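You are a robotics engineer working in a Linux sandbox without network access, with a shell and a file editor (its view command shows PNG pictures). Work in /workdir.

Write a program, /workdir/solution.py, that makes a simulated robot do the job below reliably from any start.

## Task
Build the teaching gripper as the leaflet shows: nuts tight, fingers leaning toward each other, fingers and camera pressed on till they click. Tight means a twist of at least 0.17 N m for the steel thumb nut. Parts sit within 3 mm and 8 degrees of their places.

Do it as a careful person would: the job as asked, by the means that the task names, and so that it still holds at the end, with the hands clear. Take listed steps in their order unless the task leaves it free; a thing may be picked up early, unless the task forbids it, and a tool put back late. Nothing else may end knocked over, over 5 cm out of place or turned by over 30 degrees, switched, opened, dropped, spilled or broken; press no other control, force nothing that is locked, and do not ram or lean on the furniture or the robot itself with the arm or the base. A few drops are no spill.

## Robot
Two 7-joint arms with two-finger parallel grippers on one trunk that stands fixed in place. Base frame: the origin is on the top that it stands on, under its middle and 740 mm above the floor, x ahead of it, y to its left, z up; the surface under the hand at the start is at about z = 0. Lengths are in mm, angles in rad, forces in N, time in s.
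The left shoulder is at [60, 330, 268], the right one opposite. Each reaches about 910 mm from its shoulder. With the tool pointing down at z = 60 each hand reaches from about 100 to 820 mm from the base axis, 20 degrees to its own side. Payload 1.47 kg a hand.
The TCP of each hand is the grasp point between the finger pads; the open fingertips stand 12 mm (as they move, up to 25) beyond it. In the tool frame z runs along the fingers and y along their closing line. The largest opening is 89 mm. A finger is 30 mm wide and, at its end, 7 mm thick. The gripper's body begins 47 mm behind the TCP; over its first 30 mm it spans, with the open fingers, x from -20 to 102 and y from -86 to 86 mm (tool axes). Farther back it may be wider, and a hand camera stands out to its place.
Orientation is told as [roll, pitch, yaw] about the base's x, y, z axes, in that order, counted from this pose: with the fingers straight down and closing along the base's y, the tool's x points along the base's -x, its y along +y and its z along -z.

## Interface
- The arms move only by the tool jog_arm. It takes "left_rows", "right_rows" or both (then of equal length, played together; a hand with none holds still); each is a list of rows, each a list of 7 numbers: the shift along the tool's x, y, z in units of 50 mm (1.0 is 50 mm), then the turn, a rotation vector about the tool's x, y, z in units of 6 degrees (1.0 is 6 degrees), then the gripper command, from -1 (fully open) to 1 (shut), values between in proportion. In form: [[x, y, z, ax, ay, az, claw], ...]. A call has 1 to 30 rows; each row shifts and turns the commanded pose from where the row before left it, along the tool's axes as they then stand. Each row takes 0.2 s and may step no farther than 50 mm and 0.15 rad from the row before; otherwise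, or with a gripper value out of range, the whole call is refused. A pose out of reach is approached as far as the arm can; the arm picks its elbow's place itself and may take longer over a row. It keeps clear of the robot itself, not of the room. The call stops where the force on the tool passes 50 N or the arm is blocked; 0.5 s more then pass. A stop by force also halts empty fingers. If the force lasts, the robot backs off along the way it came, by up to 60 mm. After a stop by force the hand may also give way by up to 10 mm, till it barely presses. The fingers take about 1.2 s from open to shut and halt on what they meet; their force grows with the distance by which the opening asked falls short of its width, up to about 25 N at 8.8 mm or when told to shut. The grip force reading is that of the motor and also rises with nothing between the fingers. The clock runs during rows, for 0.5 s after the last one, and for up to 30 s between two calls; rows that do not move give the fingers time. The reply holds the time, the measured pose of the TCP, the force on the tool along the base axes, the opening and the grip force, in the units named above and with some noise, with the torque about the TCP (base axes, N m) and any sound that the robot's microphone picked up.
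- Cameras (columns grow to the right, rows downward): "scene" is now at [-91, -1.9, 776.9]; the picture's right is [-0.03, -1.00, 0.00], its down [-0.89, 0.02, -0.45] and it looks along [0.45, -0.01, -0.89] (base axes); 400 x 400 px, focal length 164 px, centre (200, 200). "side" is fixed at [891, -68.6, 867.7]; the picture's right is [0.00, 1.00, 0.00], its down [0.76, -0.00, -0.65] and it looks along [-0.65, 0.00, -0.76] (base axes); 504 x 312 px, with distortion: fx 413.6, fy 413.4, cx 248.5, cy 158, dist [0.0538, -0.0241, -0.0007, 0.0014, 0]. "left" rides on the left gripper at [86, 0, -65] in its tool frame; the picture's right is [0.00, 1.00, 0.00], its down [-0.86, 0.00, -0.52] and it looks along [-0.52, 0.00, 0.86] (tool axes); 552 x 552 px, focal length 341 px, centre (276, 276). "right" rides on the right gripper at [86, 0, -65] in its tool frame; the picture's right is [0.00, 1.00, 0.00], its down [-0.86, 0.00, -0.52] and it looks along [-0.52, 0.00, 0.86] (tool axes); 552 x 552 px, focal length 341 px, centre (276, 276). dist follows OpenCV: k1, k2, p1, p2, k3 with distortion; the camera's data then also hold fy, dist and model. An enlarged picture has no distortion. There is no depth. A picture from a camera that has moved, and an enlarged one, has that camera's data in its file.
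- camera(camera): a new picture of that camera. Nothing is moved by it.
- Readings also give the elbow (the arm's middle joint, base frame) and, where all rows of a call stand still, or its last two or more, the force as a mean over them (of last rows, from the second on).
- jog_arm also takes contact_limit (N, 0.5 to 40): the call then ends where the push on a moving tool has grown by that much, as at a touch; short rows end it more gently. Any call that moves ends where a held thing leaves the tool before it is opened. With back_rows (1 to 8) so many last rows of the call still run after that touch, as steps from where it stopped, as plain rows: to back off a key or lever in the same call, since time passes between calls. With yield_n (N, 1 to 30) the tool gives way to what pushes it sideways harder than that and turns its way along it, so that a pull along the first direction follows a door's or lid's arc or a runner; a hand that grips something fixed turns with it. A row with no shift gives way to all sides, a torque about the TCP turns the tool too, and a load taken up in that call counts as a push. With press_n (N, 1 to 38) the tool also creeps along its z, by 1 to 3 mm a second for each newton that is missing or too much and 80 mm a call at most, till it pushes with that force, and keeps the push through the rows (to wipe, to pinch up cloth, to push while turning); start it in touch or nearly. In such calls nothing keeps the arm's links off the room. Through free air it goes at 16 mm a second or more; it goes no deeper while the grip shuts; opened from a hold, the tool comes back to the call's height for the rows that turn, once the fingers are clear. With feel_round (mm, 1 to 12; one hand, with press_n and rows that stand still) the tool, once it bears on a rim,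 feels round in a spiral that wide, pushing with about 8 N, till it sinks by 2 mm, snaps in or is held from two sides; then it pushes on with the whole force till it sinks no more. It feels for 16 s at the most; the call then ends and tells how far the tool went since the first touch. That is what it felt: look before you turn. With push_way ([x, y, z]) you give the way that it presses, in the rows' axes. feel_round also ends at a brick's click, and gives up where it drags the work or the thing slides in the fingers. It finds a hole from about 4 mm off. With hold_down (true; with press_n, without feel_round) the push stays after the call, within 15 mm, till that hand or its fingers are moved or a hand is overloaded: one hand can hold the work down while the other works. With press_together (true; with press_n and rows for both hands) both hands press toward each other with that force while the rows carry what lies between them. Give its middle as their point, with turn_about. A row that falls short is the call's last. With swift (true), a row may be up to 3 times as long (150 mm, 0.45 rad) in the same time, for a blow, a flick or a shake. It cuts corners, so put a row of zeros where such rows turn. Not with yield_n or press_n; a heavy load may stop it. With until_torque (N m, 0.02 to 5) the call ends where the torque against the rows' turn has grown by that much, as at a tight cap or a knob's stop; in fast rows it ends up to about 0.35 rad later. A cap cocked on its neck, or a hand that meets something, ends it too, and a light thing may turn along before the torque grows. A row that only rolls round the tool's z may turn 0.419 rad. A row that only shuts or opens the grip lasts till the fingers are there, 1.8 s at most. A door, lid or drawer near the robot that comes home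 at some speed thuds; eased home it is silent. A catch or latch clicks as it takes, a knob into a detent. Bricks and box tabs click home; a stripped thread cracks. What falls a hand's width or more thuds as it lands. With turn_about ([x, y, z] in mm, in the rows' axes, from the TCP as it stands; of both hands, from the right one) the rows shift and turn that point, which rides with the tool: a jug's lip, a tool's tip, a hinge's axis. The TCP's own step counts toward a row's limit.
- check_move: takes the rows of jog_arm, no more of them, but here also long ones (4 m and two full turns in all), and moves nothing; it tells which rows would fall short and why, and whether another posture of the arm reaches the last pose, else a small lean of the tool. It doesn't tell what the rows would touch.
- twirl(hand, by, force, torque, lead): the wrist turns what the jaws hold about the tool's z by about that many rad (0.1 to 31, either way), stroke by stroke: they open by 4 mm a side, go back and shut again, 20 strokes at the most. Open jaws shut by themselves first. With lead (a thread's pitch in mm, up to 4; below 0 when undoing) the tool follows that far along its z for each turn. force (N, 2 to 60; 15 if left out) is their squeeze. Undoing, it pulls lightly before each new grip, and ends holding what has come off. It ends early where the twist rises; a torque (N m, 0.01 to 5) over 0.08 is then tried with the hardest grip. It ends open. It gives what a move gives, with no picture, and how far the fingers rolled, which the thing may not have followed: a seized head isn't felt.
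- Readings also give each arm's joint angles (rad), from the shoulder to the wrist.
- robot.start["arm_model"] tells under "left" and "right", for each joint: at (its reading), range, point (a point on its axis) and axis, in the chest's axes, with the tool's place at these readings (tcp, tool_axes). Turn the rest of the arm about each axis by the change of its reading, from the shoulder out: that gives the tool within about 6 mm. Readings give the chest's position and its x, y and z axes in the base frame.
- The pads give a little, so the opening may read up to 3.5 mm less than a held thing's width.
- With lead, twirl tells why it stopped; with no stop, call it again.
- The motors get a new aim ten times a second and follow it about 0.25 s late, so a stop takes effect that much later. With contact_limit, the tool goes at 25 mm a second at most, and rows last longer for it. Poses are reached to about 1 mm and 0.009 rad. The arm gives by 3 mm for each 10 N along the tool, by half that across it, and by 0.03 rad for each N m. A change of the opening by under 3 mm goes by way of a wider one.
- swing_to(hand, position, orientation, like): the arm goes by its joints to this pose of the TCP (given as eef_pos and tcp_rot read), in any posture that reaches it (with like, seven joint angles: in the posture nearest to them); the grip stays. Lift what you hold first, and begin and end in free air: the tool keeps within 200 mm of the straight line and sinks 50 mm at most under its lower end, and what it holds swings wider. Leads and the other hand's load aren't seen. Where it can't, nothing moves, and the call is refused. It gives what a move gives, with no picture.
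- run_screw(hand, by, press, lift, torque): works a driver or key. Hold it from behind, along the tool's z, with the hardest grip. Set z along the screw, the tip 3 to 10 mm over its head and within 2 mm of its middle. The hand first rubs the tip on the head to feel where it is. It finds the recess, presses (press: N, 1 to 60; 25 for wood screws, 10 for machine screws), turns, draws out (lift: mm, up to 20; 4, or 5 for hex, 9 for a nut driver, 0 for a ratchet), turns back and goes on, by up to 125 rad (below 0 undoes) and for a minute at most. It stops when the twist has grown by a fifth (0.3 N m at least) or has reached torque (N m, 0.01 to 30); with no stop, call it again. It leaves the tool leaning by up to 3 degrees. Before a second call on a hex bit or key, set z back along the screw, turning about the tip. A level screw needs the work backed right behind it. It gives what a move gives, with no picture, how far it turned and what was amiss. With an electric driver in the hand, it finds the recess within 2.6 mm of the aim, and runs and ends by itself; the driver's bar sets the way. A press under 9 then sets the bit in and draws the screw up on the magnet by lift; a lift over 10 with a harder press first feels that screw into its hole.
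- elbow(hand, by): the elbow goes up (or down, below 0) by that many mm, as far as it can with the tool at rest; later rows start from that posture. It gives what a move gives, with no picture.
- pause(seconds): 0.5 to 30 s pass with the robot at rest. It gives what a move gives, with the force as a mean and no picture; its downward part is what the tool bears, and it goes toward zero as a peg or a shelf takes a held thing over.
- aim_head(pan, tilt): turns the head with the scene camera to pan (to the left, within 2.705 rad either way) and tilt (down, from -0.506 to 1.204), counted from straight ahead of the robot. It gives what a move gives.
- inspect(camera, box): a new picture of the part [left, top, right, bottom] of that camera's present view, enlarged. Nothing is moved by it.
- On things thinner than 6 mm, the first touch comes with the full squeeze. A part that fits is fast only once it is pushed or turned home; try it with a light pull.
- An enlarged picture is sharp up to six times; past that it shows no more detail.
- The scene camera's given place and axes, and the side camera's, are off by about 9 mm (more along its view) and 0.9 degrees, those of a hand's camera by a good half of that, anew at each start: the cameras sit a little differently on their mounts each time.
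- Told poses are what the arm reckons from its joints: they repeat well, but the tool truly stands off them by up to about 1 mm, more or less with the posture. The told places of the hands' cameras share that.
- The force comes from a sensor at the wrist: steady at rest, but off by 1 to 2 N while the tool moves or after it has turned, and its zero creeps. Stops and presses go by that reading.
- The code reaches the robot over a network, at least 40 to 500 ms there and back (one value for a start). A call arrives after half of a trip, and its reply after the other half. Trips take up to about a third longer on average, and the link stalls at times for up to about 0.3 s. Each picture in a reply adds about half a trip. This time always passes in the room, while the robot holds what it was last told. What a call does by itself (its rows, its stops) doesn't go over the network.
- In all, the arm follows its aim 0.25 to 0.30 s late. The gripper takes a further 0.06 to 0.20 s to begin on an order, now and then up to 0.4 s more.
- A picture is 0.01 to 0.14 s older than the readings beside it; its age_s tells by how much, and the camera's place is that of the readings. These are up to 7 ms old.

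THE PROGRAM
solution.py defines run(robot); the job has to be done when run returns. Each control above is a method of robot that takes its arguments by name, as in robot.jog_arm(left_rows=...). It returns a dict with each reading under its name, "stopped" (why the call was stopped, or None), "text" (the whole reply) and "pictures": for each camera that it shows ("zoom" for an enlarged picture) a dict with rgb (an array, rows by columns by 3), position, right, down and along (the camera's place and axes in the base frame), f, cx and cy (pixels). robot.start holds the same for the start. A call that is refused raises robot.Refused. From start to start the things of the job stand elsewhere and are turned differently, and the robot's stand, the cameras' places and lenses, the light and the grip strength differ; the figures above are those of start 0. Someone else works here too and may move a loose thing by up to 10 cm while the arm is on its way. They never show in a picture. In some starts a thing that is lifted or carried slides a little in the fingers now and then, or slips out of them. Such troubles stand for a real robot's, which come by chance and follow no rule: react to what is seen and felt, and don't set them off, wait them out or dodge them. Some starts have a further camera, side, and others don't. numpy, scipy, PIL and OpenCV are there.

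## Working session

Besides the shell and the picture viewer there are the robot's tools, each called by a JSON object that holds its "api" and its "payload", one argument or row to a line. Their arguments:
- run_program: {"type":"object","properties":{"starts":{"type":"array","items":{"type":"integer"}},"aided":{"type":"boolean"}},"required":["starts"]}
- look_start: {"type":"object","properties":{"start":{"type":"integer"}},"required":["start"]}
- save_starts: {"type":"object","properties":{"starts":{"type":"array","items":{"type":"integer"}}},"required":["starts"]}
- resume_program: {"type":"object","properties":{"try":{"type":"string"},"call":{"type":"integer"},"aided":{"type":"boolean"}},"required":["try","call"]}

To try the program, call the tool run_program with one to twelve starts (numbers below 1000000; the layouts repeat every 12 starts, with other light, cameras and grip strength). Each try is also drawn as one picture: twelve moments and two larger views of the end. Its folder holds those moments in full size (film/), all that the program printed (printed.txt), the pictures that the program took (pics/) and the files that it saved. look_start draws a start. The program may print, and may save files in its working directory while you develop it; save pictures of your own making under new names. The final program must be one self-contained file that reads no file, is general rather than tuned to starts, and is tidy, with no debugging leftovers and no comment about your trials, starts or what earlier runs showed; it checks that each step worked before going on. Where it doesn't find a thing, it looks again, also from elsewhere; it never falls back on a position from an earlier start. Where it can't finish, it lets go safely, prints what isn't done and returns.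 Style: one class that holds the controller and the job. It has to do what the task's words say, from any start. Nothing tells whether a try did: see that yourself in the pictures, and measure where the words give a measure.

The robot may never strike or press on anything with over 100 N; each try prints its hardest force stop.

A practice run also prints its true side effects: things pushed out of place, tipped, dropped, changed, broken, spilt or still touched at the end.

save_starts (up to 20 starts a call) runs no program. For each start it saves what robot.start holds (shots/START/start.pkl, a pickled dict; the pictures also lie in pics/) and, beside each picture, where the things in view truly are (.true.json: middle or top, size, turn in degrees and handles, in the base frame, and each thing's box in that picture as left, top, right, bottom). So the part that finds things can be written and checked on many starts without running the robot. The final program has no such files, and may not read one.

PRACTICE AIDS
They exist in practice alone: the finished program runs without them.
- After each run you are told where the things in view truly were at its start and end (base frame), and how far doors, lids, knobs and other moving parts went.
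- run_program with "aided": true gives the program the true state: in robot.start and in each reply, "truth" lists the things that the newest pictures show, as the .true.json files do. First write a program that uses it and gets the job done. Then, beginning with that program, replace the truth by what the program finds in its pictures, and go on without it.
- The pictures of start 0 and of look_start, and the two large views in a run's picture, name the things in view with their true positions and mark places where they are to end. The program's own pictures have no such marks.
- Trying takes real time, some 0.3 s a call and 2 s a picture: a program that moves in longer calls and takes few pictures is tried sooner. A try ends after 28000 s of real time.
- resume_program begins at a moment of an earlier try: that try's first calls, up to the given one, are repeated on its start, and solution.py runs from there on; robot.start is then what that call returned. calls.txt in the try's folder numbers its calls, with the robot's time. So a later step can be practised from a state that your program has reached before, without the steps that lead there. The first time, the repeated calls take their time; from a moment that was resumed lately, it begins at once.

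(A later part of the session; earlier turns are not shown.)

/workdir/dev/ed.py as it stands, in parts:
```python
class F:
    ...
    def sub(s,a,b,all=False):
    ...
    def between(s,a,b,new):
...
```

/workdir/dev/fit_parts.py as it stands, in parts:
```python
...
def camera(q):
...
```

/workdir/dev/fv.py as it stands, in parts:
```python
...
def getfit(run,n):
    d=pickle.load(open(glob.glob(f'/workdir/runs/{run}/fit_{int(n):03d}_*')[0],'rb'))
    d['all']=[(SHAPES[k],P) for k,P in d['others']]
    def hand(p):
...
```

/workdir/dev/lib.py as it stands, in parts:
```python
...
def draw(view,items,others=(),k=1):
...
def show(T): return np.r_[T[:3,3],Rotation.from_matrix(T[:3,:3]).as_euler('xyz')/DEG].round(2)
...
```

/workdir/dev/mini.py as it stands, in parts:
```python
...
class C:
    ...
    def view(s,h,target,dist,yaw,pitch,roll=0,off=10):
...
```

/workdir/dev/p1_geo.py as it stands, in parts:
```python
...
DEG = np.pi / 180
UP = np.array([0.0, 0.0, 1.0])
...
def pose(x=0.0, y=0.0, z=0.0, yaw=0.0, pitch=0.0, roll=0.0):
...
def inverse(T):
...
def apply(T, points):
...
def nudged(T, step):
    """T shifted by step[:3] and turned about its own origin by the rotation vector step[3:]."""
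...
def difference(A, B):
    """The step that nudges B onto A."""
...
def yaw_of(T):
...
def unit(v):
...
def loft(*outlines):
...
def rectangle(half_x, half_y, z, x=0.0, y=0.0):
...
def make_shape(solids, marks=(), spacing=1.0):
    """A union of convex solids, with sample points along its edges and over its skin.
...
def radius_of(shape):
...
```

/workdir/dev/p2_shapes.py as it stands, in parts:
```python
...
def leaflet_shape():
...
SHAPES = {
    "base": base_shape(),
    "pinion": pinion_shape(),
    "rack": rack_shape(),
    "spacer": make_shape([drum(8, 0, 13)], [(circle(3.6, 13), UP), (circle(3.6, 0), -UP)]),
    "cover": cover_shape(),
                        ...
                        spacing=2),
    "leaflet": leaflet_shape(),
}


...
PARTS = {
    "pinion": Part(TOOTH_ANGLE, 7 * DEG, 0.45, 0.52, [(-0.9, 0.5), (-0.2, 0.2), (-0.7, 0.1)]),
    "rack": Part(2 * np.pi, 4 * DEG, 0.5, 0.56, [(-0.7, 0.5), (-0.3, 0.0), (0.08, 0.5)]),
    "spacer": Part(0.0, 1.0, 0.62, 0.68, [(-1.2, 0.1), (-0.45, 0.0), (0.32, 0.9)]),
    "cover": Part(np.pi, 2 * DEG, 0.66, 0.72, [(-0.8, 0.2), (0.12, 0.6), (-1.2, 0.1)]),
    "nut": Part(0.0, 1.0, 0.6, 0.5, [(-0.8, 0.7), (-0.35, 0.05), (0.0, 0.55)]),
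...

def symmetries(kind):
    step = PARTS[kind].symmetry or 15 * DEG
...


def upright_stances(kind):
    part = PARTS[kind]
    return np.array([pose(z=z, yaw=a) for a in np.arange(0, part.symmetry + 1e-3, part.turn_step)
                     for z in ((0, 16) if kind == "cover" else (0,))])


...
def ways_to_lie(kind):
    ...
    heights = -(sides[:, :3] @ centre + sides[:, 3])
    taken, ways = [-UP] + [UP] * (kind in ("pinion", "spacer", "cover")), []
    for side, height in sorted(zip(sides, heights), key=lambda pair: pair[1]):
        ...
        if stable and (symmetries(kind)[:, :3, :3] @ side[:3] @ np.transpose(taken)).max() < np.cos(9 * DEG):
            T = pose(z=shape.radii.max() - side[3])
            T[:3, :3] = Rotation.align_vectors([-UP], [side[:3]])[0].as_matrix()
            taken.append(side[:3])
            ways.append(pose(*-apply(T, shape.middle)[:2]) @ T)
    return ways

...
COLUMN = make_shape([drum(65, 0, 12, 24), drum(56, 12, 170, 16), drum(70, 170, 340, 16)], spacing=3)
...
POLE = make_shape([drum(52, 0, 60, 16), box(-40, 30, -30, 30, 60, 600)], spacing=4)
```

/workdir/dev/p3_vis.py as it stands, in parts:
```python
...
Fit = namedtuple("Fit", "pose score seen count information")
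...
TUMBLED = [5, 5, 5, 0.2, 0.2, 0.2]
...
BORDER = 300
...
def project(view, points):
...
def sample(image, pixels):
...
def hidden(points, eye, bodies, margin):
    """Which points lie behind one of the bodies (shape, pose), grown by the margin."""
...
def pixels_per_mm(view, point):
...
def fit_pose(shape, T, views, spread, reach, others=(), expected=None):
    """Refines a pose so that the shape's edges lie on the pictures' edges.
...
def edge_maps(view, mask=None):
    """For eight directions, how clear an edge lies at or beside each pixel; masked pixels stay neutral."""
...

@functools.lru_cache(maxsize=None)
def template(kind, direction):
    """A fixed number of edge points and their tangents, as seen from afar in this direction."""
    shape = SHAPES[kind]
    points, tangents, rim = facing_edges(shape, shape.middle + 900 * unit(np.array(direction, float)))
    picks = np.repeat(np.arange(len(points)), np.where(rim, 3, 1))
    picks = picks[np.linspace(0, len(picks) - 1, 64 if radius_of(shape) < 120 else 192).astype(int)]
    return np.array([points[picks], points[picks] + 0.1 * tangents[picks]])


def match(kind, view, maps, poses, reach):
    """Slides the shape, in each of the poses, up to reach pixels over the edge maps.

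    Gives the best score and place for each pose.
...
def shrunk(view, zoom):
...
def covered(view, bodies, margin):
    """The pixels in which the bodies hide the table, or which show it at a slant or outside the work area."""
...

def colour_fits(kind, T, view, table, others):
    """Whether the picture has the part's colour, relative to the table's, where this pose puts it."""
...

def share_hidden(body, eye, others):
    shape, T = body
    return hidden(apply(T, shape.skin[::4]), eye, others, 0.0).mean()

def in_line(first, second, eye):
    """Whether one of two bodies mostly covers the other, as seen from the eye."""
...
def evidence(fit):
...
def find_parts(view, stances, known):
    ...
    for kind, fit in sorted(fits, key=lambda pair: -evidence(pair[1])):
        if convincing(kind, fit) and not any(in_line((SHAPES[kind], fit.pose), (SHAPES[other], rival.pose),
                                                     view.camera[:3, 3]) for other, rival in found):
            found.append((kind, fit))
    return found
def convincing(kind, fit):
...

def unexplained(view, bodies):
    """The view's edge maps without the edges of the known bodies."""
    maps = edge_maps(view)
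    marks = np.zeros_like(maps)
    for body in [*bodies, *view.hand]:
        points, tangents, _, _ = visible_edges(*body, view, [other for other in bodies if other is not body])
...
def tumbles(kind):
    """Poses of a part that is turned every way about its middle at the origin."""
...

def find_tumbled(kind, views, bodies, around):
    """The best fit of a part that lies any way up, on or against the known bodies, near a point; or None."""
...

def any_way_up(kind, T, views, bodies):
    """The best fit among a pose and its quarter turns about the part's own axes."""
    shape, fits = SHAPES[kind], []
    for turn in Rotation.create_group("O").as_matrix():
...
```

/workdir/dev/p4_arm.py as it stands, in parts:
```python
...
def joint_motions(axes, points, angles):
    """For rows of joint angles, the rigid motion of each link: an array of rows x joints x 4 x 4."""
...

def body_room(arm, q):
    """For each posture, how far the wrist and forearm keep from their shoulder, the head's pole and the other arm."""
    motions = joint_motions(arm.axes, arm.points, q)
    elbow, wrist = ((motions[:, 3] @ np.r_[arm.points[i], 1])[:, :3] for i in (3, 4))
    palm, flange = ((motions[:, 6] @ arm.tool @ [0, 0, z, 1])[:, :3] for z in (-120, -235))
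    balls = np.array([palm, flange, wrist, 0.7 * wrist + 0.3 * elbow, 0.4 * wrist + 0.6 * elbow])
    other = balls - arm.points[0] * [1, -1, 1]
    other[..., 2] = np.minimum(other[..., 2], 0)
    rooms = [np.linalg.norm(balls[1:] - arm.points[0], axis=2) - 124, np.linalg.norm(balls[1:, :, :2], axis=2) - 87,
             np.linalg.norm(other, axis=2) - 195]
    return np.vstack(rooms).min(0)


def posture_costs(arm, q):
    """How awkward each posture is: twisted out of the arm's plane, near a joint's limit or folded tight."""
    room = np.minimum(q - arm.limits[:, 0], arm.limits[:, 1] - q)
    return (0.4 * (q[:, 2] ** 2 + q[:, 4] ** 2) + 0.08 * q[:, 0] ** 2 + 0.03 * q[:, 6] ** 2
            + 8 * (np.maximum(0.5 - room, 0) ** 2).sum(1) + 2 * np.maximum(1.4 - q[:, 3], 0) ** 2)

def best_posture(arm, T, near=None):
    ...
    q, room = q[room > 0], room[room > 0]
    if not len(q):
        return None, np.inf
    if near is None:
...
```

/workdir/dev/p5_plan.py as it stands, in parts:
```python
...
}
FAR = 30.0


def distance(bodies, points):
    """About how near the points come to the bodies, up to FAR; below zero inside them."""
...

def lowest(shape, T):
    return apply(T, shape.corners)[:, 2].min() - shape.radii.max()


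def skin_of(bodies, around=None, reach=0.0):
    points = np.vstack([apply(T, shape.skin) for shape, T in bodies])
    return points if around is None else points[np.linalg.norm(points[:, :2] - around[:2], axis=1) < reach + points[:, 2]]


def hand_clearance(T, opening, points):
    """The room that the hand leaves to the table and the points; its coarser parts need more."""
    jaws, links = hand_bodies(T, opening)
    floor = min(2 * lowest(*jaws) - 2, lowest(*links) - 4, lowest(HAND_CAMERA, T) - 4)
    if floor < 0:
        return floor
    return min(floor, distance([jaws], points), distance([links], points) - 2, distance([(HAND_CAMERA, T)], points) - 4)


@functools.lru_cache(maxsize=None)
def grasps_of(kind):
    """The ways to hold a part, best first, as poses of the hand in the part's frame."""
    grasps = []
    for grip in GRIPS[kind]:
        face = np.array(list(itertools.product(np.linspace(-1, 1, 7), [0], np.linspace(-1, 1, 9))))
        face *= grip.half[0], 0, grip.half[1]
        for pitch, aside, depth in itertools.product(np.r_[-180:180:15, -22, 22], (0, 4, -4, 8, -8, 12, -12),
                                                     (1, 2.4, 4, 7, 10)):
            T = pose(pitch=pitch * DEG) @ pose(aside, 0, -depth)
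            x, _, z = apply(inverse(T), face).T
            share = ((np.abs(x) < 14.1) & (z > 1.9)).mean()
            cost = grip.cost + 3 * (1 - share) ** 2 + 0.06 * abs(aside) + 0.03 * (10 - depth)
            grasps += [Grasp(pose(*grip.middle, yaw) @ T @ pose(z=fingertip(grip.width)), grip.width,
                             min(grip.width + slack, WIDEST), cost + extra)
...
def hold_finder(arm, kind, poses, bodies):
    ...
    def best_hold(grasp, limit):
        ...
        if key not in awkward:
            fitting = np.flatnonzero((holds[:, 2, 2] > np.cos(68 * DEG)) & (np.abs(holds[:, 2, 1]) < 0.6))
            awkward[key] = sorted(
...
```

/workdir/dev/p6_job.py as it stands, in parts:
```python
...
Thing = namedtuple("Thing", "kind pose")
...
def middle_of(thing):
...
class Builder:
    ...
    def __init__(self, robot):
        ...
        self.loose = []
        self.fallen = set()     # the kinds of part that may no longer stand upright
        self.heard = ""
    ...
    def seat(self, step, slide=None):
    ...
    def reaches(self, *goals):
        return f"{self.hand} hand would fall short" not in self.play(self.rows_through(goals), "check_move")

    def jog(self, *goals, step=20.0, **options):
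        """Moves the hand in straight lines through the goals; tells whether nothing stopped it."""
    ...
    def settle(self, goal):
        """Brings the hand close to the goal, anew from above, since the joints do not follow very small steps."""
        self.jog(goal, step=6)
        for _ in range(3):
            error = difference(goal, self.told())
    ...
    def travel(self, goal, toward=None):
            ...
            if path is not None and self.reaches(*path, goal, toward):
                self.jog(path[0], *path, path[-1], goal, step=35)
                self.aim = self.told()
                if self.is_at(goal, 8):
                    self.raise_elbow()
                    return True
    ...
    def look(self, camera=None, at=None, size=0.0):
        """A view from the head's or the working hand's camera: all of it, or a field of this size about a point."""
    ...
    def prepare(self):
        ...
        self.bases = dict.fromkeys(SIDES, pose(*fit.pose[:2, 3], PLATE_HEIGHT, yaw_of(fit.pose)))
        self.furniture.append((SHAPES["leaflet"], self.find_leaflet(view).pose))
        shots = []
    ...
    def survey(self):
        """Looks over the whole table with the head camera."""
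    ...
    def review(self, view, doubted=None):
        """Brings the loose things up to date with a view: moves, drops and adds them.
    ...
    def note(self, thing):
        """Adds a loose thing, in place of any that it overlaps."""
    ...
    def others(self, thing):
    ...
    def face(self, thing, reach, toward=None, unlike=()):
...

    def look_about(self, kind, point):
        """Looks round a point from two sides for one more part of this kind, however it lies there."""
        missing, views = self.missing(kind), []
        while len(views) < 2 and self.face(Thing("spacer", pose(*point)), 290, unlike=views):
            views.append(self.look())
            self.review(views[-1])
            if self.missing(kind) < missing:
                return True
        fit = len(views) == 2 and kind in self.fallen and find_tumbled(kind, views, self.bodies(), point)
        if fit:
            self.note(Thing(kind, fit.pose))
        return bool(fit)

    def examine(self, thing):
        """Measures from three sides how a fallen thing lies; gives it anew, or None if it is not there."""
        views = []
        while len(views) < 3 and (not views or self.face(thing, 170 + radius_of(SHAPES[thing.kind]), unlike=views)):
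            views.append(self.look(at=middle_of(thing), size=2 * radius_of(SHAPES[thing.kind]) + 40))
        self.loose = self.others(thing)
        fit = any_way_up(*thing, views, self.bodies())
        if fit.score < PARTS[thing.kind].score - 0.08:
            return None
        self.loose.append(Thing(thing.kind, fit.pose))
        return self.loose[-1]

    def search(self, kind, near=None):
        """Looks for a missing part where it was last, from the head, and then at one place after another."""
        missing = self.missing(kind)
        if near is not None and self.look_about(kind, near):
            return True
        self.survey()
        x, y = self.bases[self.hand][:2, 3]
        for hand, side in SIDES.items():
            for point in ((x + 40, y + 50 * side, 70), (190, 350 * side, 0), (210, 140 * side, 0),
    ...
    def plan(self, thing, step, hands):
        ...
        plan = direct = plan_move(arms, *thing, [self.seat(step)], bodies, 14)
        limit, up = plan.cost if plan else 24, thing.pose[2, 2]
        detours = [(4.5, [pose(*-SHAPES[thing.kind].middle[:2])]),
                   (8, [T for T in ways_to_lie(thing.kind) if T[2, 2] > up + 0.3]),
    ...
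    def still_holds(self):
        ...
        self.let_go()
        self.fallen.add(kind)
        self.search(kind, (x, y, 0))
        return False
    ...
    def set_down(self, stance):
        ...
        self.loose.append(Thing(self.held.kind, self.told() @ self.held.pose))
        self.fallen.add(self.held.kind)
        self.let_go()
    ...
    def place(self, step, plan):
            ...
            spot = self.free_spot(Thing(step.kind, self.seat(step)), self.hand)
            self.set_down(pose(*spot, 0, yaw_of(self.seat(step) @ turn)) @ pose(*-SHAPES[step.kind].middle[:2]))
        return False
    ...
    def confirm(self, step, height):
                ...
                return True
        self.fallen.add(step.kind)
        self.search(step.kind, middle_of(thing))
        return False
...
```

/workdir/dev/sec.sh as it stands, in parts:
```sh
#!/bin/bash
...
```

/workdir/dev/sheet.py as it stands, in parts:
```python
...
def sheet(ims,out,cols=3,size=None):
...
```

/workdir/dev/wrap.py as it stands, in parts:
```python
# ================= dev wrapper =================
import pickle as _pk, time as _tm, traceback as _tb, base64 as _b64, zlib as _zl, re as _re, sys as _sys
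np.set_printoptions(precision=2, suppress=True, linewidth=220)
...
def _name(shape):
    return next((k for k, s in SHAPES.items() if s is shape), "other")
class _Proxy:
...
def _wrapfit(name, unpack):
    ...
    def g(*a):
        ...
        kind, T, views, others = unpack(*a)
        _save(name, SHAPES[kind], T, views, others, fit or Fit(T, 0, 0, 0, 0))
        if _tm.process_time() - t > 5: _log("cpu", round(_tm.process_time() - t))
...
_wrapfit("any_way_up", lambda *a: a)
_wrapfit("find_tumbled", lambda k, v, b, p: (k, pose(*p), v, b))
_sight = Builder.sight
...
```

View /workdir/pics/a.png

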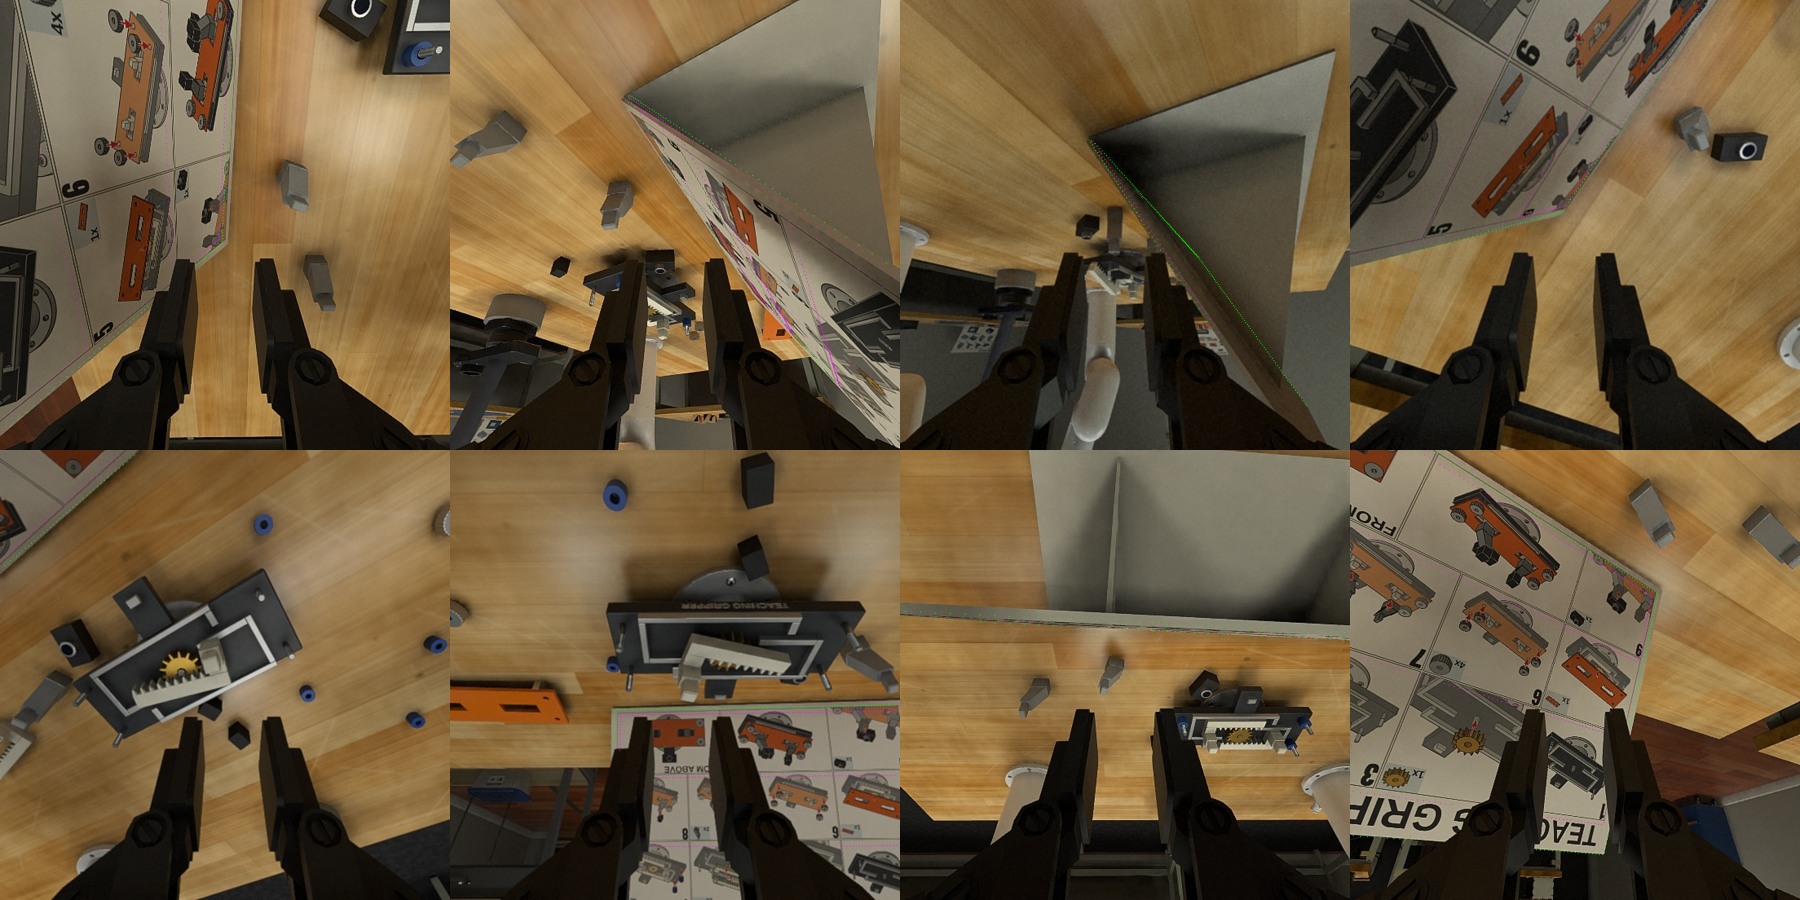

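```bash
cd /workdir/dev; tail -75 ../runs/014_start28/log.txt | grep -v truth | sed 's/^ *//; s/F\[.*op/op/' | cut -c1-170 | head -20; grep -h "out of reach" ../runs/014*/log.txt | sed 's/^ *//; s/F\[.*op/op/' | cut -c1-170; grep -c " elbow by" ../runs/014*/log.txt; grep -h -B1 POSTURE ../runs/014*/log.txt | sed 's/^ *//; s/F\[.*//' | grep -v "^--" | head -24; grep -h SHORT ../runs/014_start{26,32}/log.txt | sed 's/^ *//; s/hand would fall short//' | cut -c1-220
```

```text
>plan (rack, [674.8 252.6 12.6 -123.5 48.3 60.3]) rack 2 {left,right}
<plan (None, True) 
>face (rack, [674.8 252.6 12.6 -123.5 48.3 60.3]) 252.34 None
>travel [694.2 221.7 164.8 0.0 -8.0 180.0]
<travel False 
<face False 
>fetch rack 2 1
>plan (rack, [674.8 252.6 12.6 -123.5 48.3 60.3]) rack 2 {left,right}
<plan (None, True) 
>face (rack, [674.8 252.6 12.6 -123.5 48.3 60.3]) 252.34 None
>travel [694.2 221.7 164.8 0.0 -8.0 180.0]
<travel False 
<face False 
>fetch rack 2 1
>plan (rack, [674.8 252.6 12.6 -123.5 48.3 60.3]) rack 2 {left,right}
<plan (None, True) 
>face (rack, [674.8 252.6 12.6 -123.5 48.3 60.3]) 252.34 None
>travel [694.2 221.7 164.8 0.0 -8.0 180.0]
<travel False 
<face False 
#301 elbow by=133.91110710603624 t741 [275.6, -148.8, 82.8] [   0.2    0.3 -174. ] op 26.0 gf 0.1 right hand out of reach, approached as far as the arm can: row 1
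#107 elbow by=56.42945975205765 t319 [405.7, 179.6, 124.1] [  0.    0.  134.7] op 47.2 gf 0.1 left hand out of reach, approached as far as the arm can: row 1
../runs/014_start17/log.txt:7
../runs/014_start19/log.txt:20
../runs/014_start24/log.txt:7
../runs/014_start26/log.txt:14
../runs/014_start28/log.txt:3
../runs/014_start32/log.txt:16
#181 jog_arm left_rows=7 t447 [235.1, 261.3, 150.3] [  0.  -20.1  60.1] 
POSTURE [ 0.56 -1.06  0.23  3.04 -0.15  1.2  -1.36] [ 1.56 -1.28 -0.68  2.96 -0.86  1.7  -0.65]
#180 jog_arm right_rows=24 t443 [342.8, 224.7, 150.8] [ -0.3 -20.3  90.4] 
POSTURE [ 1.63  0.49 -0.65  1.82  0.72  0.72  2.14] [0.85 0.4  0.23 1.86 0.15 0.58 2.5 ]
#301 elbow by=133.91110710603624 t741 [275.6, -148.8, 82.8] [   0.2    0.3 -174. ] 
POSTURE [-1.21 -0.47  1.66  2.43 -2.46 -0.79  2.98] [ 0.6  -0.38  0.12  2.89  0.07  0.63  0.55]
#521 jog_arm left_rows=14 t1414 [366.3, 353.2, 74.8] [ 0.  12.8 -0.6] 
POSTURE [-0.26 -0.1   0.19  2.61  0.    0.85  3.06] [-1.45 -0.51  1.41  2.58  0.58  0.98  2.6 ]
#97 elbow by=64.25574284051294 t294 [390.5, 193.9, 68.8] [ -0.1  44.9 135.2] 
POSTURE [ 2.01 -0.42 -2.08  3.06 -0.45 -0.66 -0.56] [ 0.49  0.32 -0.59  2.97 -0.9  -0.98  0.05]
#107 elbow by=56.42945975205765 t319 [405.7, 179.6, 124.1] [  0.    0.  134.7] 
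POSTURE [-2.07 -0.42  2.3   1.97 -2.75 -0.92  2.38] [ 0.29 -0.15  0.12  2.53  0.03  0.76 -0.4 ]
#121 jog_arm left_rows=20 t375 [371.7, 214.5, 79.3] [  0.2 -29.9 -44.9] 
POSTURE [ 1.38 -0.25 -1.53  2.74 -2.08 -0.2  -1.99] [ 0.87 -0.3  -0.4   2.91  1.48  0.04  1.35]
#257 jog_arm right_rows=27 t673 [85.8, -141.6, 105.3] [ 0.   4.8 30. ] 
POSTURE [ 1.63 -0.93 -0.34  3.08 -0.24  1.03 -2.11] [ 2.34 -1.54 -1.09  2.99 -1.01  1.6  -1.45]
#261 jog_arm right_rows=1 t681 [78.7, -166.1, 108.6] [  0.1 -20.1 179.9] 
POSTURE [ 0.65 -1.01  0.46  3.07  0.67  1.36  0.61] [ 0.01 -1.56  1.    2.99  1.05  2.    0.15]
#269 jog_arm right_rows=3 t714 [36.4, -150.4, 105.7] [  0.2   5.2 150.3] 
POSTURE [ 1.33 -1.05  0.57  3.09  0.47  1.13  1.93] [ 0.82 -1.58  1.07  3.01  0.99  1.63  1.45]
#114 jog_arm left_rows=4 t295 [216.9, 316.1, 156.8] [ -0.1 -19.8 -90.1] 
POSTURE [-0.5  -1.2   0.1   3.05  0.4   1.46  1.02] [-1.38 -1.58  0.73  2.95  0.85  2.05  0.35]
#157 jog_arm left_rows=12 t382 [174.0, -259.0, 81.8] [  -0.1  -22.2 -155.8] 
POSTURE [ 0.7   0.7   0.68  1.73 -0.04  0.79  1.69] None
#140 SHORT of {'left_rows': 29} left : row 17, 18, 19, 20, 21, 22, 23, 24, 25, 26, 27, 28, 29 (row 17: joint 6, 7 at its end (1 is at the shoulder); short by 19.0 mm and 0.017 rad; another posture of the arm reaches the 
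#240 SHORT of {'left_rows': 12} left : row 6, 7, 8, 9, 10, 11, 12 (row 6: the arm would meet the other arm; short by 3.0 mm and 0.07 rad; another posture of the arm reaches the last pose)
#241 SHORT of {'left_rows': 20} left : row 6, 7, 8, 9, 10, 11, 12, 13, 14, 15, 16, 17, 18, 19, 20 (row 6: the arm would meet the other arm; short by 3.0 mm and 0.035 rad; another posture of the arm reaches the last pose)
#245 SHORT of {'left_rows': 3} left : row 2, 3 (row 2: the arm would meet the other arm; short by 225.0 mm and 0.0 rad; another posture of the arm reaches the last pose)
#174 SHORT of {'left_rows': 29} left : row 17, 18, 19, 20, 21, 22, 23, 24, 25, 26, 27, 28, 29 (row 17: the arm would meet the other arm; short by 4.0 mm and 0.14 rad; another posture of the arm reaches the last pose)
#175 SHORT of {'left_rows': 29} left : row 17, 18, 19, 20, 21, 22, 23, 24, 25, 26, 27, 28, 29 (row 17: the arm would meet the other arm; short by 3.0 mm and 0.105 rad; another posture of the arm reaches the last pose)
#264 SHORT of {'left_rows': 23} left : row 15, 16, 17, 18, 19, 20, 21 (row 15: the arm would meet the other arm; short by 9.0 mm and 0.07 rad; another posture of the arm reaches the last pose)
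#265 SHORT of {'left_rows': 24} left : row 17, 18, 19, 20, 21, 22, 23, 24 (row 17: the arm would meet the other arm; short by 8.0 mm and 0.087 rad; another posture of the arm reaches the last pose)
#323 SHORT of {'left_rows': 25} left : row 23, 24, 25 (row 23: the arm would meet the other arm; short by 21.0 mm and 0.017 rad; no clear posture reaches the last pose from here; it does with the tool turned by [-0.244, 
#324 SHORT of {'left_rows': 26} left : row 25, 26 (row 25: the arm would meet the other arm; short by 38.0 mm and 0.0 rad; no clear posture reaches the last pose from here; it does with the tool turned by [-0.244, -0.07,
#328 SHORT of {'left_rows': 3} left : row 2, 3 (row 2: the arm would meet the other arm; short by 74.0 mm and 0.0 rad; no clear posture reaches the last pose from here; it does with the tool turned by [-0.244, -0.07, 0.0
#329 SHORT of {'left_rows': 24} left : row 17, 18, 19 (row 17: the arm would meet the other arm; short by 4.0 mm and 0.017 rad; another posture of the arm reaches the last pose)
```

```bash
cd /workdir/dev; ./sec.sh 014_start19 "INJECT rack" "do_step rack 2" 200 | grep -v "face\|LOOSE\|look_about\|note\|search" | sed 's/M\[.*op/op/' | head -70
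```

```text
INJECT rack
#87 j15 t214 [219.7, 146.9, 146.6] [   0.   -14.8 -173. ] F[-0.05, 0.23, -0.24] op 0.0 gf 22.6 
<travel False 
#88 j2 t215 [219.7, 146.9, 146.6] [   0.   -14.8 -173. ] F[-0.06, 0.23, -0.21] op 0.0 gf 23.1 
>let_go
#89 j3 t217 [219.7, 146.9, 146.5] [   0.   -14.8 -173. ] F[-0.15, 0.24, -0.13] op 24.0 gf 0.0 
#90 j7 t219 [238.4, 149.4, 219.8] [  -0.1  -14.7 -173. ] F[-0.3, 0.2, -0.2] op 24.0 gf 0.0 
#92 j9 t222 [264.0, 149.7, 201.6] [  -0.1   -8.2 -179.9] F[0.1, 0.2, -0.6] op 24.0 gf 0.0 
<review None cpu 6
<still_holds False cpu 7
<place False cpu 7
>fetch rack 1 0
>plan (rack, [236.7 217.6 32.3 180.0 -45.1 -53.1]) rack 1 {left,right}
<plan (Plan(3.4 left g[15.4 -0.0 17.0 180.0 -90.0 0.0] w16 pick[250.4 199.3 31.2 -0.0 44.9 -53.2] place[186.3 48.0 49.4 0.0 0.0 -90.0]), False) cpu 4
#95 j30 t240 [513.7, -398.4, 276.9] [   0.6   -2.8 -152.9] F[0.0, 0.5, -0.5] op 24.0 gf 0.1 
#96 j27 t246 [169.6, -709.8, 331.2] [   0.4   -0.1 -129.9] F[0.0, 0.3, -0.6] op 24.0 gf 0.1 
#98 j30 t253 [217.3, 174.8, 174.8] [  0.    4.8 -83.3] F[-2.5, 1.0, -3.0] op 88.9 gf 0.0 
#99 j1 t254 [217.4, 174.7, 174.8] [  0.    4.8 -83.3] F[-2.53, 0.82, -3.03] op 88.9 gf 0.0 
#100 elbow by=162.42148740319806 t256 [217.0, 174.6, 175.1] [ -0.1   4.9 -83.2] F[-2.6, 0.6, -3.0] op 88.9 gf 0.1 
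<review None cpu 4
>examine (rack, [236.0 216.6 32.2 180.0 -45.1 -53.0])
truth [('rack', [210.0, 191.0, 9.0], 37.0, 136)]
#104 j30 t267 [224.1, 159.1, 142.8] [ -0.2 -20.1 120.2] F[-2.5, 1.1, -3.7] op 88.9 gf 0.0 
#105 j1 t268 [224.0, 159.1, 142.8] [ -0.2 -20.1 120.3] F[-2.6, 1.25, -3.59] op 88.9 gf 0.1 
truth [('rack', [210.0, 191.0, 9.0], 37.0, 136)]
#108 j14 t272 [244.4, 187.0, 143.3] [  0.2 -19.8 179.8] F[-3.0, 1.7, -4.0] op 88.9 gf 0.1 
truth [('rack', [210.0, 191.0, 9.0], 37.0, 136)]
FIT14 any_way_up rack Fit([236.5 215.8 32.4 -180.0 -43.4 -53.2] sc 0.74 seen 1.00 n 2037) moved [ 0.49 -0.85  0.2 ] [ 1.35  0.97 -0.16]
cpu 8
<examine (rack, [236.5 215.8 32.4 -180.0 -43.4 -53.2]) cpu 9
>plan (rack, [236.5 215.8 32.4 -180.0 -43.4 -53.2]) rack 1 (left)
<plan (Plan(3.8 left g[15.4 -0.0 17.0 180.0 -90.0 0.0] w16 pick[250.2 197.5 30.6 0.0 46.6 -53.1] place[186.3 48.0 49.4 0.0 0.0 -90.0]), False) 
>pick (rack, [236.5 215.8 32.4 -180.0 -43.4 -53.2]) Plan(3.8 left g[15.4 -0.0 17.0 180.0 -90.0 0.0] w16 pick[250.2 197.5 30.6 0.0 46.6 -53.1] place[186.3 48.0 49.4 0.0 0.0 -90.0]) view
#110 j3 t284 [244.5, 187.0, 143.2] [  0.2 -19.8 179.8] F[-2.96, 1.27, -3.77] op 25.5 gf 0.0 
#112 j30 t291 [274.2, 166.1, 68.0] [  0.   46.7 -53.2] F[-2.6, -0.3, -4.2] op 25.5 gf 0.1 
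#113 j1 t292 [274.1, 166.2, 68.0] [  0.   46.7 -53.3] F[-2.67, -0.17, -4.13] op 25.5 gf 0.1 
truth []
FIT15 pick rack Fit([236.4 216.1 32.1 -179.9 -43.4 -53.3] sc 0.81 seen 1.00 n 658) moved [-0.14  0.3  -0.33] [ 0.02 -0.06 -0.12]
FIT16 pick rack Fit([236.4 216.0 32.2 -179.9 -43.4 -53.3] sc 0.78 seen 1.00 n 1309) moved [-0.08  0.29 -0.21] [ 0.01 -0.05 -0.1 ]
#115 j2 t294 [266.9, 174.2, 58.1] [  0.   46.7 -53.3] F[-2.9, -0.2, -3.9] op 25.5 gf 0.0 
#116 j9 contact_limit=8 t296 [249.9, 197.9, 30.9] [  0.   46.8 -53.2] F[0.1, 0.1, 0.3] op 25.5 gf 0.0 
#117 j3 t298 [250.0, 197.8, 30.9] [  0.   46.7 -53.2] F[0.26, 0.06, 0.35] op 16.1 gf 28.0 
#118 j8 t300 [249.5, 197.7, 92.9] [  0.   46.7 -53.2] F[0.5, -0.2, -0.4] op 16.1 gf 28.1 
#119 j2 t301 [249.5, 197.7, 92.7] [  0.   46.7 -53.2] F[0.42, -0.01, -0.3] op 16.1 gf 28.2 
<pick True 
>set_down [186.3 65.0 34.0 90.0 -90.0 0.0]
#121 j26 t307 [186.6, 48.5, 90.5] [  0.2  -0.1 -90. ] F[0.5, 1.4, 0.9] op 16.1 gf 27.7 
#122 j2 t308 [186.7, 48.3, 90.7] [  0.2  -0.1 -90. ] F[0.45, 1.32, 0.87] op 16.1 gf 27.5 
>measure_held
truth [('rack', [151.0, 45.0, 62.0], 0.0, 89)]
FIT17 held_fit rack Fit([-16.5 -0.1 -15.7 -13.4 -89.7 -166.6] sc 0.77 seen 0.93 n 599) moved [ 0.05 -0.08  0.04] [ 0.06 -0.14  0.03]
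#125 j3 t310 [186.9, 47.9, 64.4] [ -0.2   0.3 -90. ] F[0.4, 1.4, 0.6] op 16.1 gf 28.1 
#126 j11 contact_limit=3 t313 [186.6, 48.0, 50.0] [ -0.2   0.3 -90. ] F[0.0, -0.5, 1.1] op 16.1 gf 28.0   STOP:row 10 : touch
>let_go
#127 j3 t314 [186.6, 48.0, 49.9] [ -0.2   0.3 -90. ] F[0.01, -0.31, 0.18] op 24.4 gf 0.1 
#128 j6 t316 [187.0, 47.7, 125.0] [ -0.2   0.2 -90. ] F[0.2, 0.1, 0.3] op 24.4 gf 0.1 
<fetch None cpu 20
>fetch rack 1 0
>plan (rack, [186.5 64.6 34.5 142.7 -89.8 -52.6]) rack 1 {left,right}
<plan (Plan(6.1 right g[5.2 -0.0 33.5 0.0 -45.0 180.0] w16 pick[186.5 31.0 39.6 -0.2 45.1 -90.1] place[335.0 -50.5 78.0 -0.0 -45.0 -179.9]), True) 
#130 j30 t326 [361.1, 569.6, 275.8] [  0.4   0.5 164.2] F[-0.9, 0.1, -1.0] op 24.4 gf 0.1 
#131 j16 t330 [169.6, 710.9, 329.4] [  0.2   0.2 130.1] F[-0.6, 0.1, -0.8] op 24.4 gf 0.0 
#132 elbow by=147.87785088188616 t332 [170.3, 710.7, 328.5] [  0.2   0.2 130. ] F[-0.6, 0.1, -0.5] op 24.4 gf 0.1 
#134 j30 t339 [440.4, -244.9, 261.2] [   3.1    3.1 -105.7] F[0.0, 0.1, -0.2] op 24.0 gf 0.1 
#135 j25 t344 [148.8, 33.9, 186.0] [  0.    4.9 -90.2] F[0.7, -0.1, -0.8] op 24.0 gf 0.0 
<review None cpu 6
>examine (rack, [187.3 65.7 34.0 -178.7 -90.0 -91.4])
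truth [('rack', [151.0, 45.0, 21.0], 0.0, 90)]
#139 j30 t357 [173.0, 12.3, 151.9] [  0.  -20.  119.9] F[0.2, -0.2, -1.2] op 24.0 gf 0.2 
#140 j1 t358 [173.0, 12.3, 151.9] [  0.  -20.  119.9] F[0.18, -0.14, -0.99] op 24.0 gf 0.1 
```

```bash
cd /workdir/dev; python - <<'E'
from ed import F
with F('p2_shapes.py') as f:
    f.sub('''    "leaflet": leaflet_shape(),
''','''    "leaflet": leaflet_shape(),
    "easel": make_shape([loft(rectangle(85, 211, 0, x=83), rectangle(4, 211, 266, x=146))], spacing=4),
''')
    f.between('def symmetries','\n\ndef upright_stances','''@functools.lru_cache(maxsize=None)
def symmetries(kind):
    """The motions that leave a part as it is."""
    turns = [pose(yaw=a) for a in np.arange(0, 2 * np.pi - 1e-3, PARTS[kind].symmetry or 15 * DEG)]
    flip = pose(z=2 * SHAPES[kind].middle[2], roll=np.pi)
    return np.array(turns + [turn @ flip for turn in turns if kind in ("pinion", "spacer", "cover")])


def laid_at(kind, T, spot=(0, 0)):
    """The part's pose, shifted so that it touches the table with its middle over the spot."""
    shape = SHAPES[kind]
    return pose(*(spot - apply(T, shape.middle)[:2]), -lowest(shape, T)) @ T
''')
    f.sub('''    taken, ways = [-UP] + [UP] * (kind in ("pinion", "spacer", "cover")), []''','''    taken, ways = [-UP], []''')
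    f.sub('''            T = pose(z=shape.radii.max() - side[3])
''','''            T = pose()
''')
    f.sub('''ways.append(pose(*-apply(T, shape.middle)[:2]) @ T)''','''ways.append(laid_at(kind, T))''')
with F('p5_plan.py') as f:
    f.between('def distance(','def skin_of','')
    f.sub('FAR = 30.0\n','')
    f.sub('np.abs(holds[:, 2, 1]) < 0.6','np.abs(holds[:, 2, 1]) < 0.85')
with F('p1_geo.py') as f:
    f.s=f.s.rstrip()+'''


def lowest(shape, T):
    return apply(T, shape.corners)[:, 2].min() - shape.radii.max()


def distance(bodies, points, far=30.0):
    """About how near the points come to the bodies, up to far; below zero inside them."""
    least = far
    for shape, T in bodies:
        local = apply(inverse(T), points)
        local = local[((local > shape.corners.min(0) - least) & (local < shape.corners.max(0) + least)).all(1)]
        for sides in shape.planes if len(local) else ():
            least = min(least, (sides[:, :3] @ local.T + sides[:, 3:]).max(0).min())
        if least < 0:
            break
    return least


def sinks_into(body, others):
    """Whether much of a body's skin lies well inside other bodies or the table."""
    points = apply(body[1], body[0].skin)
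    inside = points[:, 2] < -2.5
    for shape, T in others:
        local = apply(inverse(T), points)
        for sides in shape.planes:
            inside |= (local @ sides[:, :3].T + sides[:, 3]).max(1) < -2
    return inside.mean() > 0.06


'''
with F('p3_vis.py') as f:
    f.between('def colour_fits','\n\ndef share_hidden','''def has_colour(kind, rgb, table):
    """Which of these colours could be the part's, given the table's colour."""
    red, green, blue = np.moveaxis(np.log((rgb + 5.0) / (table + 5.0)), -1, 0)
    colour, (low, high) = np.stack([green, red - green, blue - green], -1), np.transpose(PARTS[kind].colour)
    return ((colour > low) & (colour < high)).all(-1)


def colour_fits(kind, T, view, table, others):
    """Whether the picture has the part's colour where this pose puts it."""
    shape = SHAPES[kind]
    points = apply(T, shape.skin[::len(shape.skin) // 100])
    pixels = project(view, points[~hidden(points, view.camera[:3, 3], others + [(shape, T)], -0.7)])
    pixels = pixels[((pixels > 0) & (pixels < len(view.rgb) - 1)).all(1)]
    return len(pixels) >= 8 and bool(has_colour(kind, np.median(sample(view.rgb, pixels), axis=0), table))
''')
    f.sub('''        if convincing(kind, fit) and not any(in_line((SHAPES[kind], fit.pose), (SHAPES[other], rival.pose),
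                                                     view.camera[:3, 3]) for other, rival in found):
''','''        body = SHAPES[kind], fit.pose
        if (convincing(kind, fit) and not sinks_into(body, known)
                and not any(in_line(body, (SHAPES[other], rival.pose), view.camera[:3, 3]) for other, rival in found)):
''')
    f.sub('''def unexplained(view, bodies):
    """The view's edge maps without the edges of the known bodies."""
    maps = edge_maps(view)
    marks = np.zeros_like(maps)
    for body in [*bodies, *view.hand]:''','''def unexplained(view, bodies, mask):
    """The view's edge maps without the masked pixels and the edges of the known bodies."""
    maps = edge_maps(view, mask)
    marks = np.zeros_like(maps)
    for body in bodies:''')
    f.between('def find_tumbled','\n\ndef any_way_up','''def find_tumbled(kind, views, furniture, things, around):
    """The likeliest fits of a part that lies any way up, on or against the known bodies, near a point."""
    shape, radius, bodies = SHAPES[kind], radius_of(SHAPES[kind]), furniture + things
    scale = np.clip(25 / radius, 0.4, 1.4)
    smalls = [shrunk(view, scale / pixels_per_mm(view, around)) for view in views]
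    cells = np.mgrid[-160:161:5, -160:161:5, 5:100:5].reshape(3, -1).T + [*around[:2], 0]
    maps, tables, signs = [], [], []
    for small in smalls:
        mask = covered(small, [*furniture, *small.hand], 2)
        maps.append(unexplained(small, things, mask))
        tables.append(np.median(small.rgb[~covered(small, [*bodies, *small.hand], 2)], axis=0))
        coloured = cv2.dilate(np.uint8(has_colour(kind, small.rgb, tables[-1])), np.ones((5, 5)))
        busy = np.float32(coloured * (maps[-1][:, BORDER:-BORDER, BORDER:-BORDER].max(0) > 170))
        density = cv2.GaussianBlur(busy, (0, 0), 0.5 * radius * scale)
        signs.append(sample(density, project(small, cells).reshape(65, -1, 2)).ravel() + 0.05)
    votes, fits = np.prod(signs, axis=0), []
    for _ in range(6):
        cell, (first, second) = cells[votes.argmax()], np.argsort(-np.array(signs)[:, votes.argmax()])[:2]
        votes[np.linalg.norm((cells - cell) * [1, 1, 0.4], axis=1) < 0.8 * radius + 8] = 0
        scores, poses = match(kind, smalls[first], maps[first], pose(*cell) @ tumbles(kind), (0.6 * radius + 6) * scale)
        rays = unit(poses[:, :3, :3] @ shape.middle + poses[:, :3, 3] - views[first].camera[:3, 3])
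        poses = [pose(*depth * rays[i]) @ poses[i] for i in np.argsort(-scores)[:40] for depth in range(-36, 37, 3)]
        scores = sum(match(kind, small, layers, poses, 2)[0] for small, layers in zip(smalls, maps)).reshape(40, -1)
        tries = [fit_pose(shape, poses[25 * i + scores[i].argmax()], views, TUMBLED, 1.5 + 1.5 / scale, bodies)
                 for i in np.argsort(-scores.max(1))[:6]]
        fits.append(max(tries, key=lambda fit: evidence(fit) - 9 * sinks_into((shape, fit.pose), bodies)))
    return [fit for fit in sorted(fits, key=evidence, reverse=True)
            if fit.score > PARTS[kind].score - 0.08 and fit.seen > 0.4 and not sinks_into((shape, fit.pose), bodies)
            and sum(colour_fits(kind, fit.pose, *both, bodies) for both in zip(views, tables)) > 1]
''')
with F('p4_arm.py') as f:
    f.between('def body_room','\n\ndef posture_costs','''def body_room(arm, q):
    """For each posture, how far the wrist and forearm keep from their shoulder, the head's pole and the other arm."""
    motions = joint_motions(arm.axes, arm.points, q)
    elbow, wrist = ((motions[:, 3] @ np.r_[arm.points[i], 1])[:, :3] for i in (3, 4))
    palm, flange = ((motions[:, 6] @ arm.tool @ [0, 0, z, 1])[:, :3] for z in (-120, -235))
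    balls = np.array([palm, flange, wrist, 0.7 * wrist + 0.3 * elbow, 0.4 * wrist + 0.6 * elbow])
    other = balls - arm.points[0] * [1, -1, 1]
    other[..., 2] = np.minimum(other[..., 2], 0)
    rooms = [np.linalg.norm(balls[1:] - arm.points[0], axis=2) - 124, np.linalg.norm(balls[1:, :, :2], axis=2) - 87,
             np.linalg.norm(other, axis=2) - 200]
    return np.vstack(rooms).min(0)


def column_room(arm, T):
    """How much nearer the robot would let the fingertips come to the foot of either arm."""
    x, y, z = apply(T, [0, 0, -25])
    return np.hypot(x - arm.points[0, 0], abs(y) - abs(arm.points[0, 1])) - min(91 + 0.35 * z, 112)
''')
    f.sub('''    if not len(q):
        return None, np.inf''','''    if not len(q) or column_room(arm, T) < 0:
        return None, np.inf''')
with F('p6_job.py') as f:
    f.sub('self.fallen = set()     # the kinds of part that may no longer stand upright','self.fallen = {}    # the kinds of part that may no longer stand upright, and where one of them fell')
    f.sub('SHAPES["leaflet"], self.find_leaflet','SHAPES["easel"], self.find_leaflet',all=True)
    f.sub('''        self.jog(goal, step=6)
''','''        self.jog(goal, step=5, contact_limit=10)
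''')
    f.sub('self.jog(path[0], *path, path[-1], goal, step=35)','''descent = [nudged(goal, difference(path[-1], goal) * share ** 2) for share in np.linspace(1, 0, 6)]
                self.jog(path[0], *path, *descent, step=35)''')
    f.between('    def look_about','        x, y = self.bases','''    def look_about(self, kind, point):
        """Looks round a point from three sides for one more part of this kind, however it lies there."""
        missing, views = self.missing(kind), []
        while len(views) < 3 and self.face(Thing("spacer", pose(*point)), 290, unlike=views):
            self.review(self.look())
            if self.missing(kind) < missing:
                return True
            views.append(self.look(at=point, size=260 + 2 * radius_of(SHAPES[kind])))
        if len(views) < 2 or kind not in self.fallen:
            return False
        fits = find_tumbled(kind, views, self.furniture, self.bodies()[len(self.furniture):], point)
        return any(self.examine(Thing(kind, fit.pose)) for fit in fits[:2])

    def examine(self, thing):
        """Measures from three sides how a fallen thing lies; gives it anew, or None if it is not there."""
        shape, views = SHAPES[thing.kind], []
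        self.note(thing)
        while len(views) < 3 and self.face(thing, 170 + radius_of(shape), unlike=views):
            views.append(self.look(at=middle_of(thing), size=2 * radius_of(shape) + 40))
        self.loose = self.others(thing)
        fit = any_way_up(*thing, views, self.bodies()) if views else None
        if fit is None or fit.score < PARTS[thing.kind].score - 0.06 or fit.seen < 0.4:
            return None
        self.note(Thing(thing.kind, fit.pose))
        return self.loose[-1]

    def search(self, kind, near=None):
        """Looks for a missing part where it was last, from the head, and then at one place after another."""
        missing = self.missing(kind)
        if any(self.look_about(kind, point) for point in (near, self.fallen.get(kind)) if point is not None):
            return True
        self.survey()
''')
    f.sub('plan.cost if plan else 24, thing.pose[2, 2]','plan.cost if plan else 24, (thing.pose @ symmetries(thing.kind))[:, 2, 2].max()')
    f.sub('[(4.5, [pose(*-SHAPES[thing.kind].middle[:2])]),','[(4.5, [laid_at(thing.kind, pose())]),')
    f.sub('''        self.fallen.add(kind)
        self.search(kind, (x, y, 0))''','''        self.fallen[kind] = x, y, 25
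        self.search(kind)''')
    f.sub('self.fallen.add(self.held.kind)','self.fallen.setdefault(self.held.kind)')
    f.sub('''self.set_down(pose(*spot, 0, yaw_of(self.seat(step) @ turn)) @ pose(*-SHAPES[step.kind].middle[:2]))''','''self.set_down(laid_at(step.kind, self.seat(step) @ turn, spot))''')
    f.sub('''        self.fallen.add(step.kind)
        self.search(step.kind, middle_of(thing))''','''        self.fallen[step.kind] = middle_of(thing)
        self.search(step.kind)''')
    f.sub('self.fallen.add(step.kind)','self.fallen[step.kind] = None')
with F('wrap.py') as f:
    f.sub('''        _save(name, SHAPES[kind], T, views, others, fit or Fit(T, 0, 0, 0, 0))''','''        if name == "find_tumbled": _log("CANDS", _fmt(fit))
        _save(name, SHAPES[kind], T, views, others, (fit[0] if fit else Fit(T, 0, 0, 0, 0)) if isinstance(fit, list) else fit)''')
    f.sub('lambda k, v, b, p: (k, pose(*p), v, b)','lambda k, v, f, b, p: (k, pose(*p), v, f + b)')
    f.sub('next((k for k, s in SHAPES.items() if s is shape), "other")','next((k for k, s in {**SHAPES, "POLE": POLE, "COLUMN": COLUMN}.items() if s is shape), "other")')
    f.sub('raise_elbow','raise_elbow note')
    f.sub('import pickle as _pk,','import warnings as _w; _w.filterwarnings("ignore", "Gimbal")\nimport pickle as _pk,')
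with F('fv.py') as f:
    f.sub("[(SHAPES[k],P) for k,P in d['others']]","[({**SHAPES,'POLE':POLE,'COLUMN':COLUMN,'leaflet':SHAPES['easel']}[k],P) for k,P in d['others']]")
E
cat > t_tum.py <<'E'
from fv import *
import time,warnings; warnings.filterwarnings("ignore","Gimbal")
ims=[]
for a in sys.argv[1:]:
    if '_' in a: run=a; continue
    d,vs=getfit(run,a); isf=lambda b: any(b[0] is s for s in (POLE,COLUMN,SHAPES['easel'],SHAPES['stand']))
    t=time.time(); fits=find_tumbled(d['kind'],vs,[b for b in d['all'] if isf(b)],[b for b in d['all'] if not isf(b)],d['T'][:3,3])
    print(run,a,d['kind'],'%.1fs'%(time.time()-t),[(show(f.pose).round(),round(f.score,2),round(f.seen,2)) for f in fits])
    ims+=[draw(v,[(SHAPES[d['kind']],f.pose) for f in fits[:1]],d['all']) for v in vs]
sheet(ims,'/workdir/pics/a.png',6,300)
E
python t_tum.py 014_start17 11 60 61 014_start19 63 014_start24 14 64 65 014_start26 9 014_start28 14 27 014_start32 28 30 55 57 2>&1 | sed 's/np.float64//g; s/array//g'
```

```text
014_start17 11 pinion 8.5s [(([ 331.,   -1.,   57., -180.,    1.,  -50.]), (0.65), (0.99)), (([ 331.,   -1.,   57., -180.,    0.,   78.]), (0.65), (1.0))]
014_start17 60 cover 13.3s []
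014_start17 61 cover 12.8s [(([359., -62.,  62.,  13.,  39.,   6.]), (0.9), (0.98)), (([359., -62.,  62.,  13.,  39.,   6.]), (0.9), (0.98))]
014_start19 63 cover 12.5s [(([ 408., -185.,   14.,    6.,   -0.,   -0.]), (0.92), (0.92))]
014_start24 14 rack 20.8s []
014_start24 64 rack 13.9s []
014_start24 65 rack 12.9s [(([315., -66.,  47.,   4.,  11., -90.]), (0.77), (1.0))]
014_start26 9 pinion 7.2s [(([ 349.,   24.,   62., -176.,   11., -158.]), (0.72), (1.0)), (([ 349.,   24.,   62., -176.,   11., -158.]), (0.72), (1.0)), (([ 349.,   24.,   62., -171.,    8., -132.]), (0.72), (1.0))]
014_start28 14 rack 11.7s []
014_start28 27 rack 15.5s []
014_start32 28 spacer 2.3s [(([ 254., -114.,   51.,   -4.,   79.,  -90.]), (0.54), (0.71))]
014_start32 30 spacer 2.9s []
014_start32 55 spacer 2.3s []
014_start32 57 spacer 1.9s [(([ 392.,  157.,   60., -146.,   66.,   11.]), (0.59), (0.58))]
```

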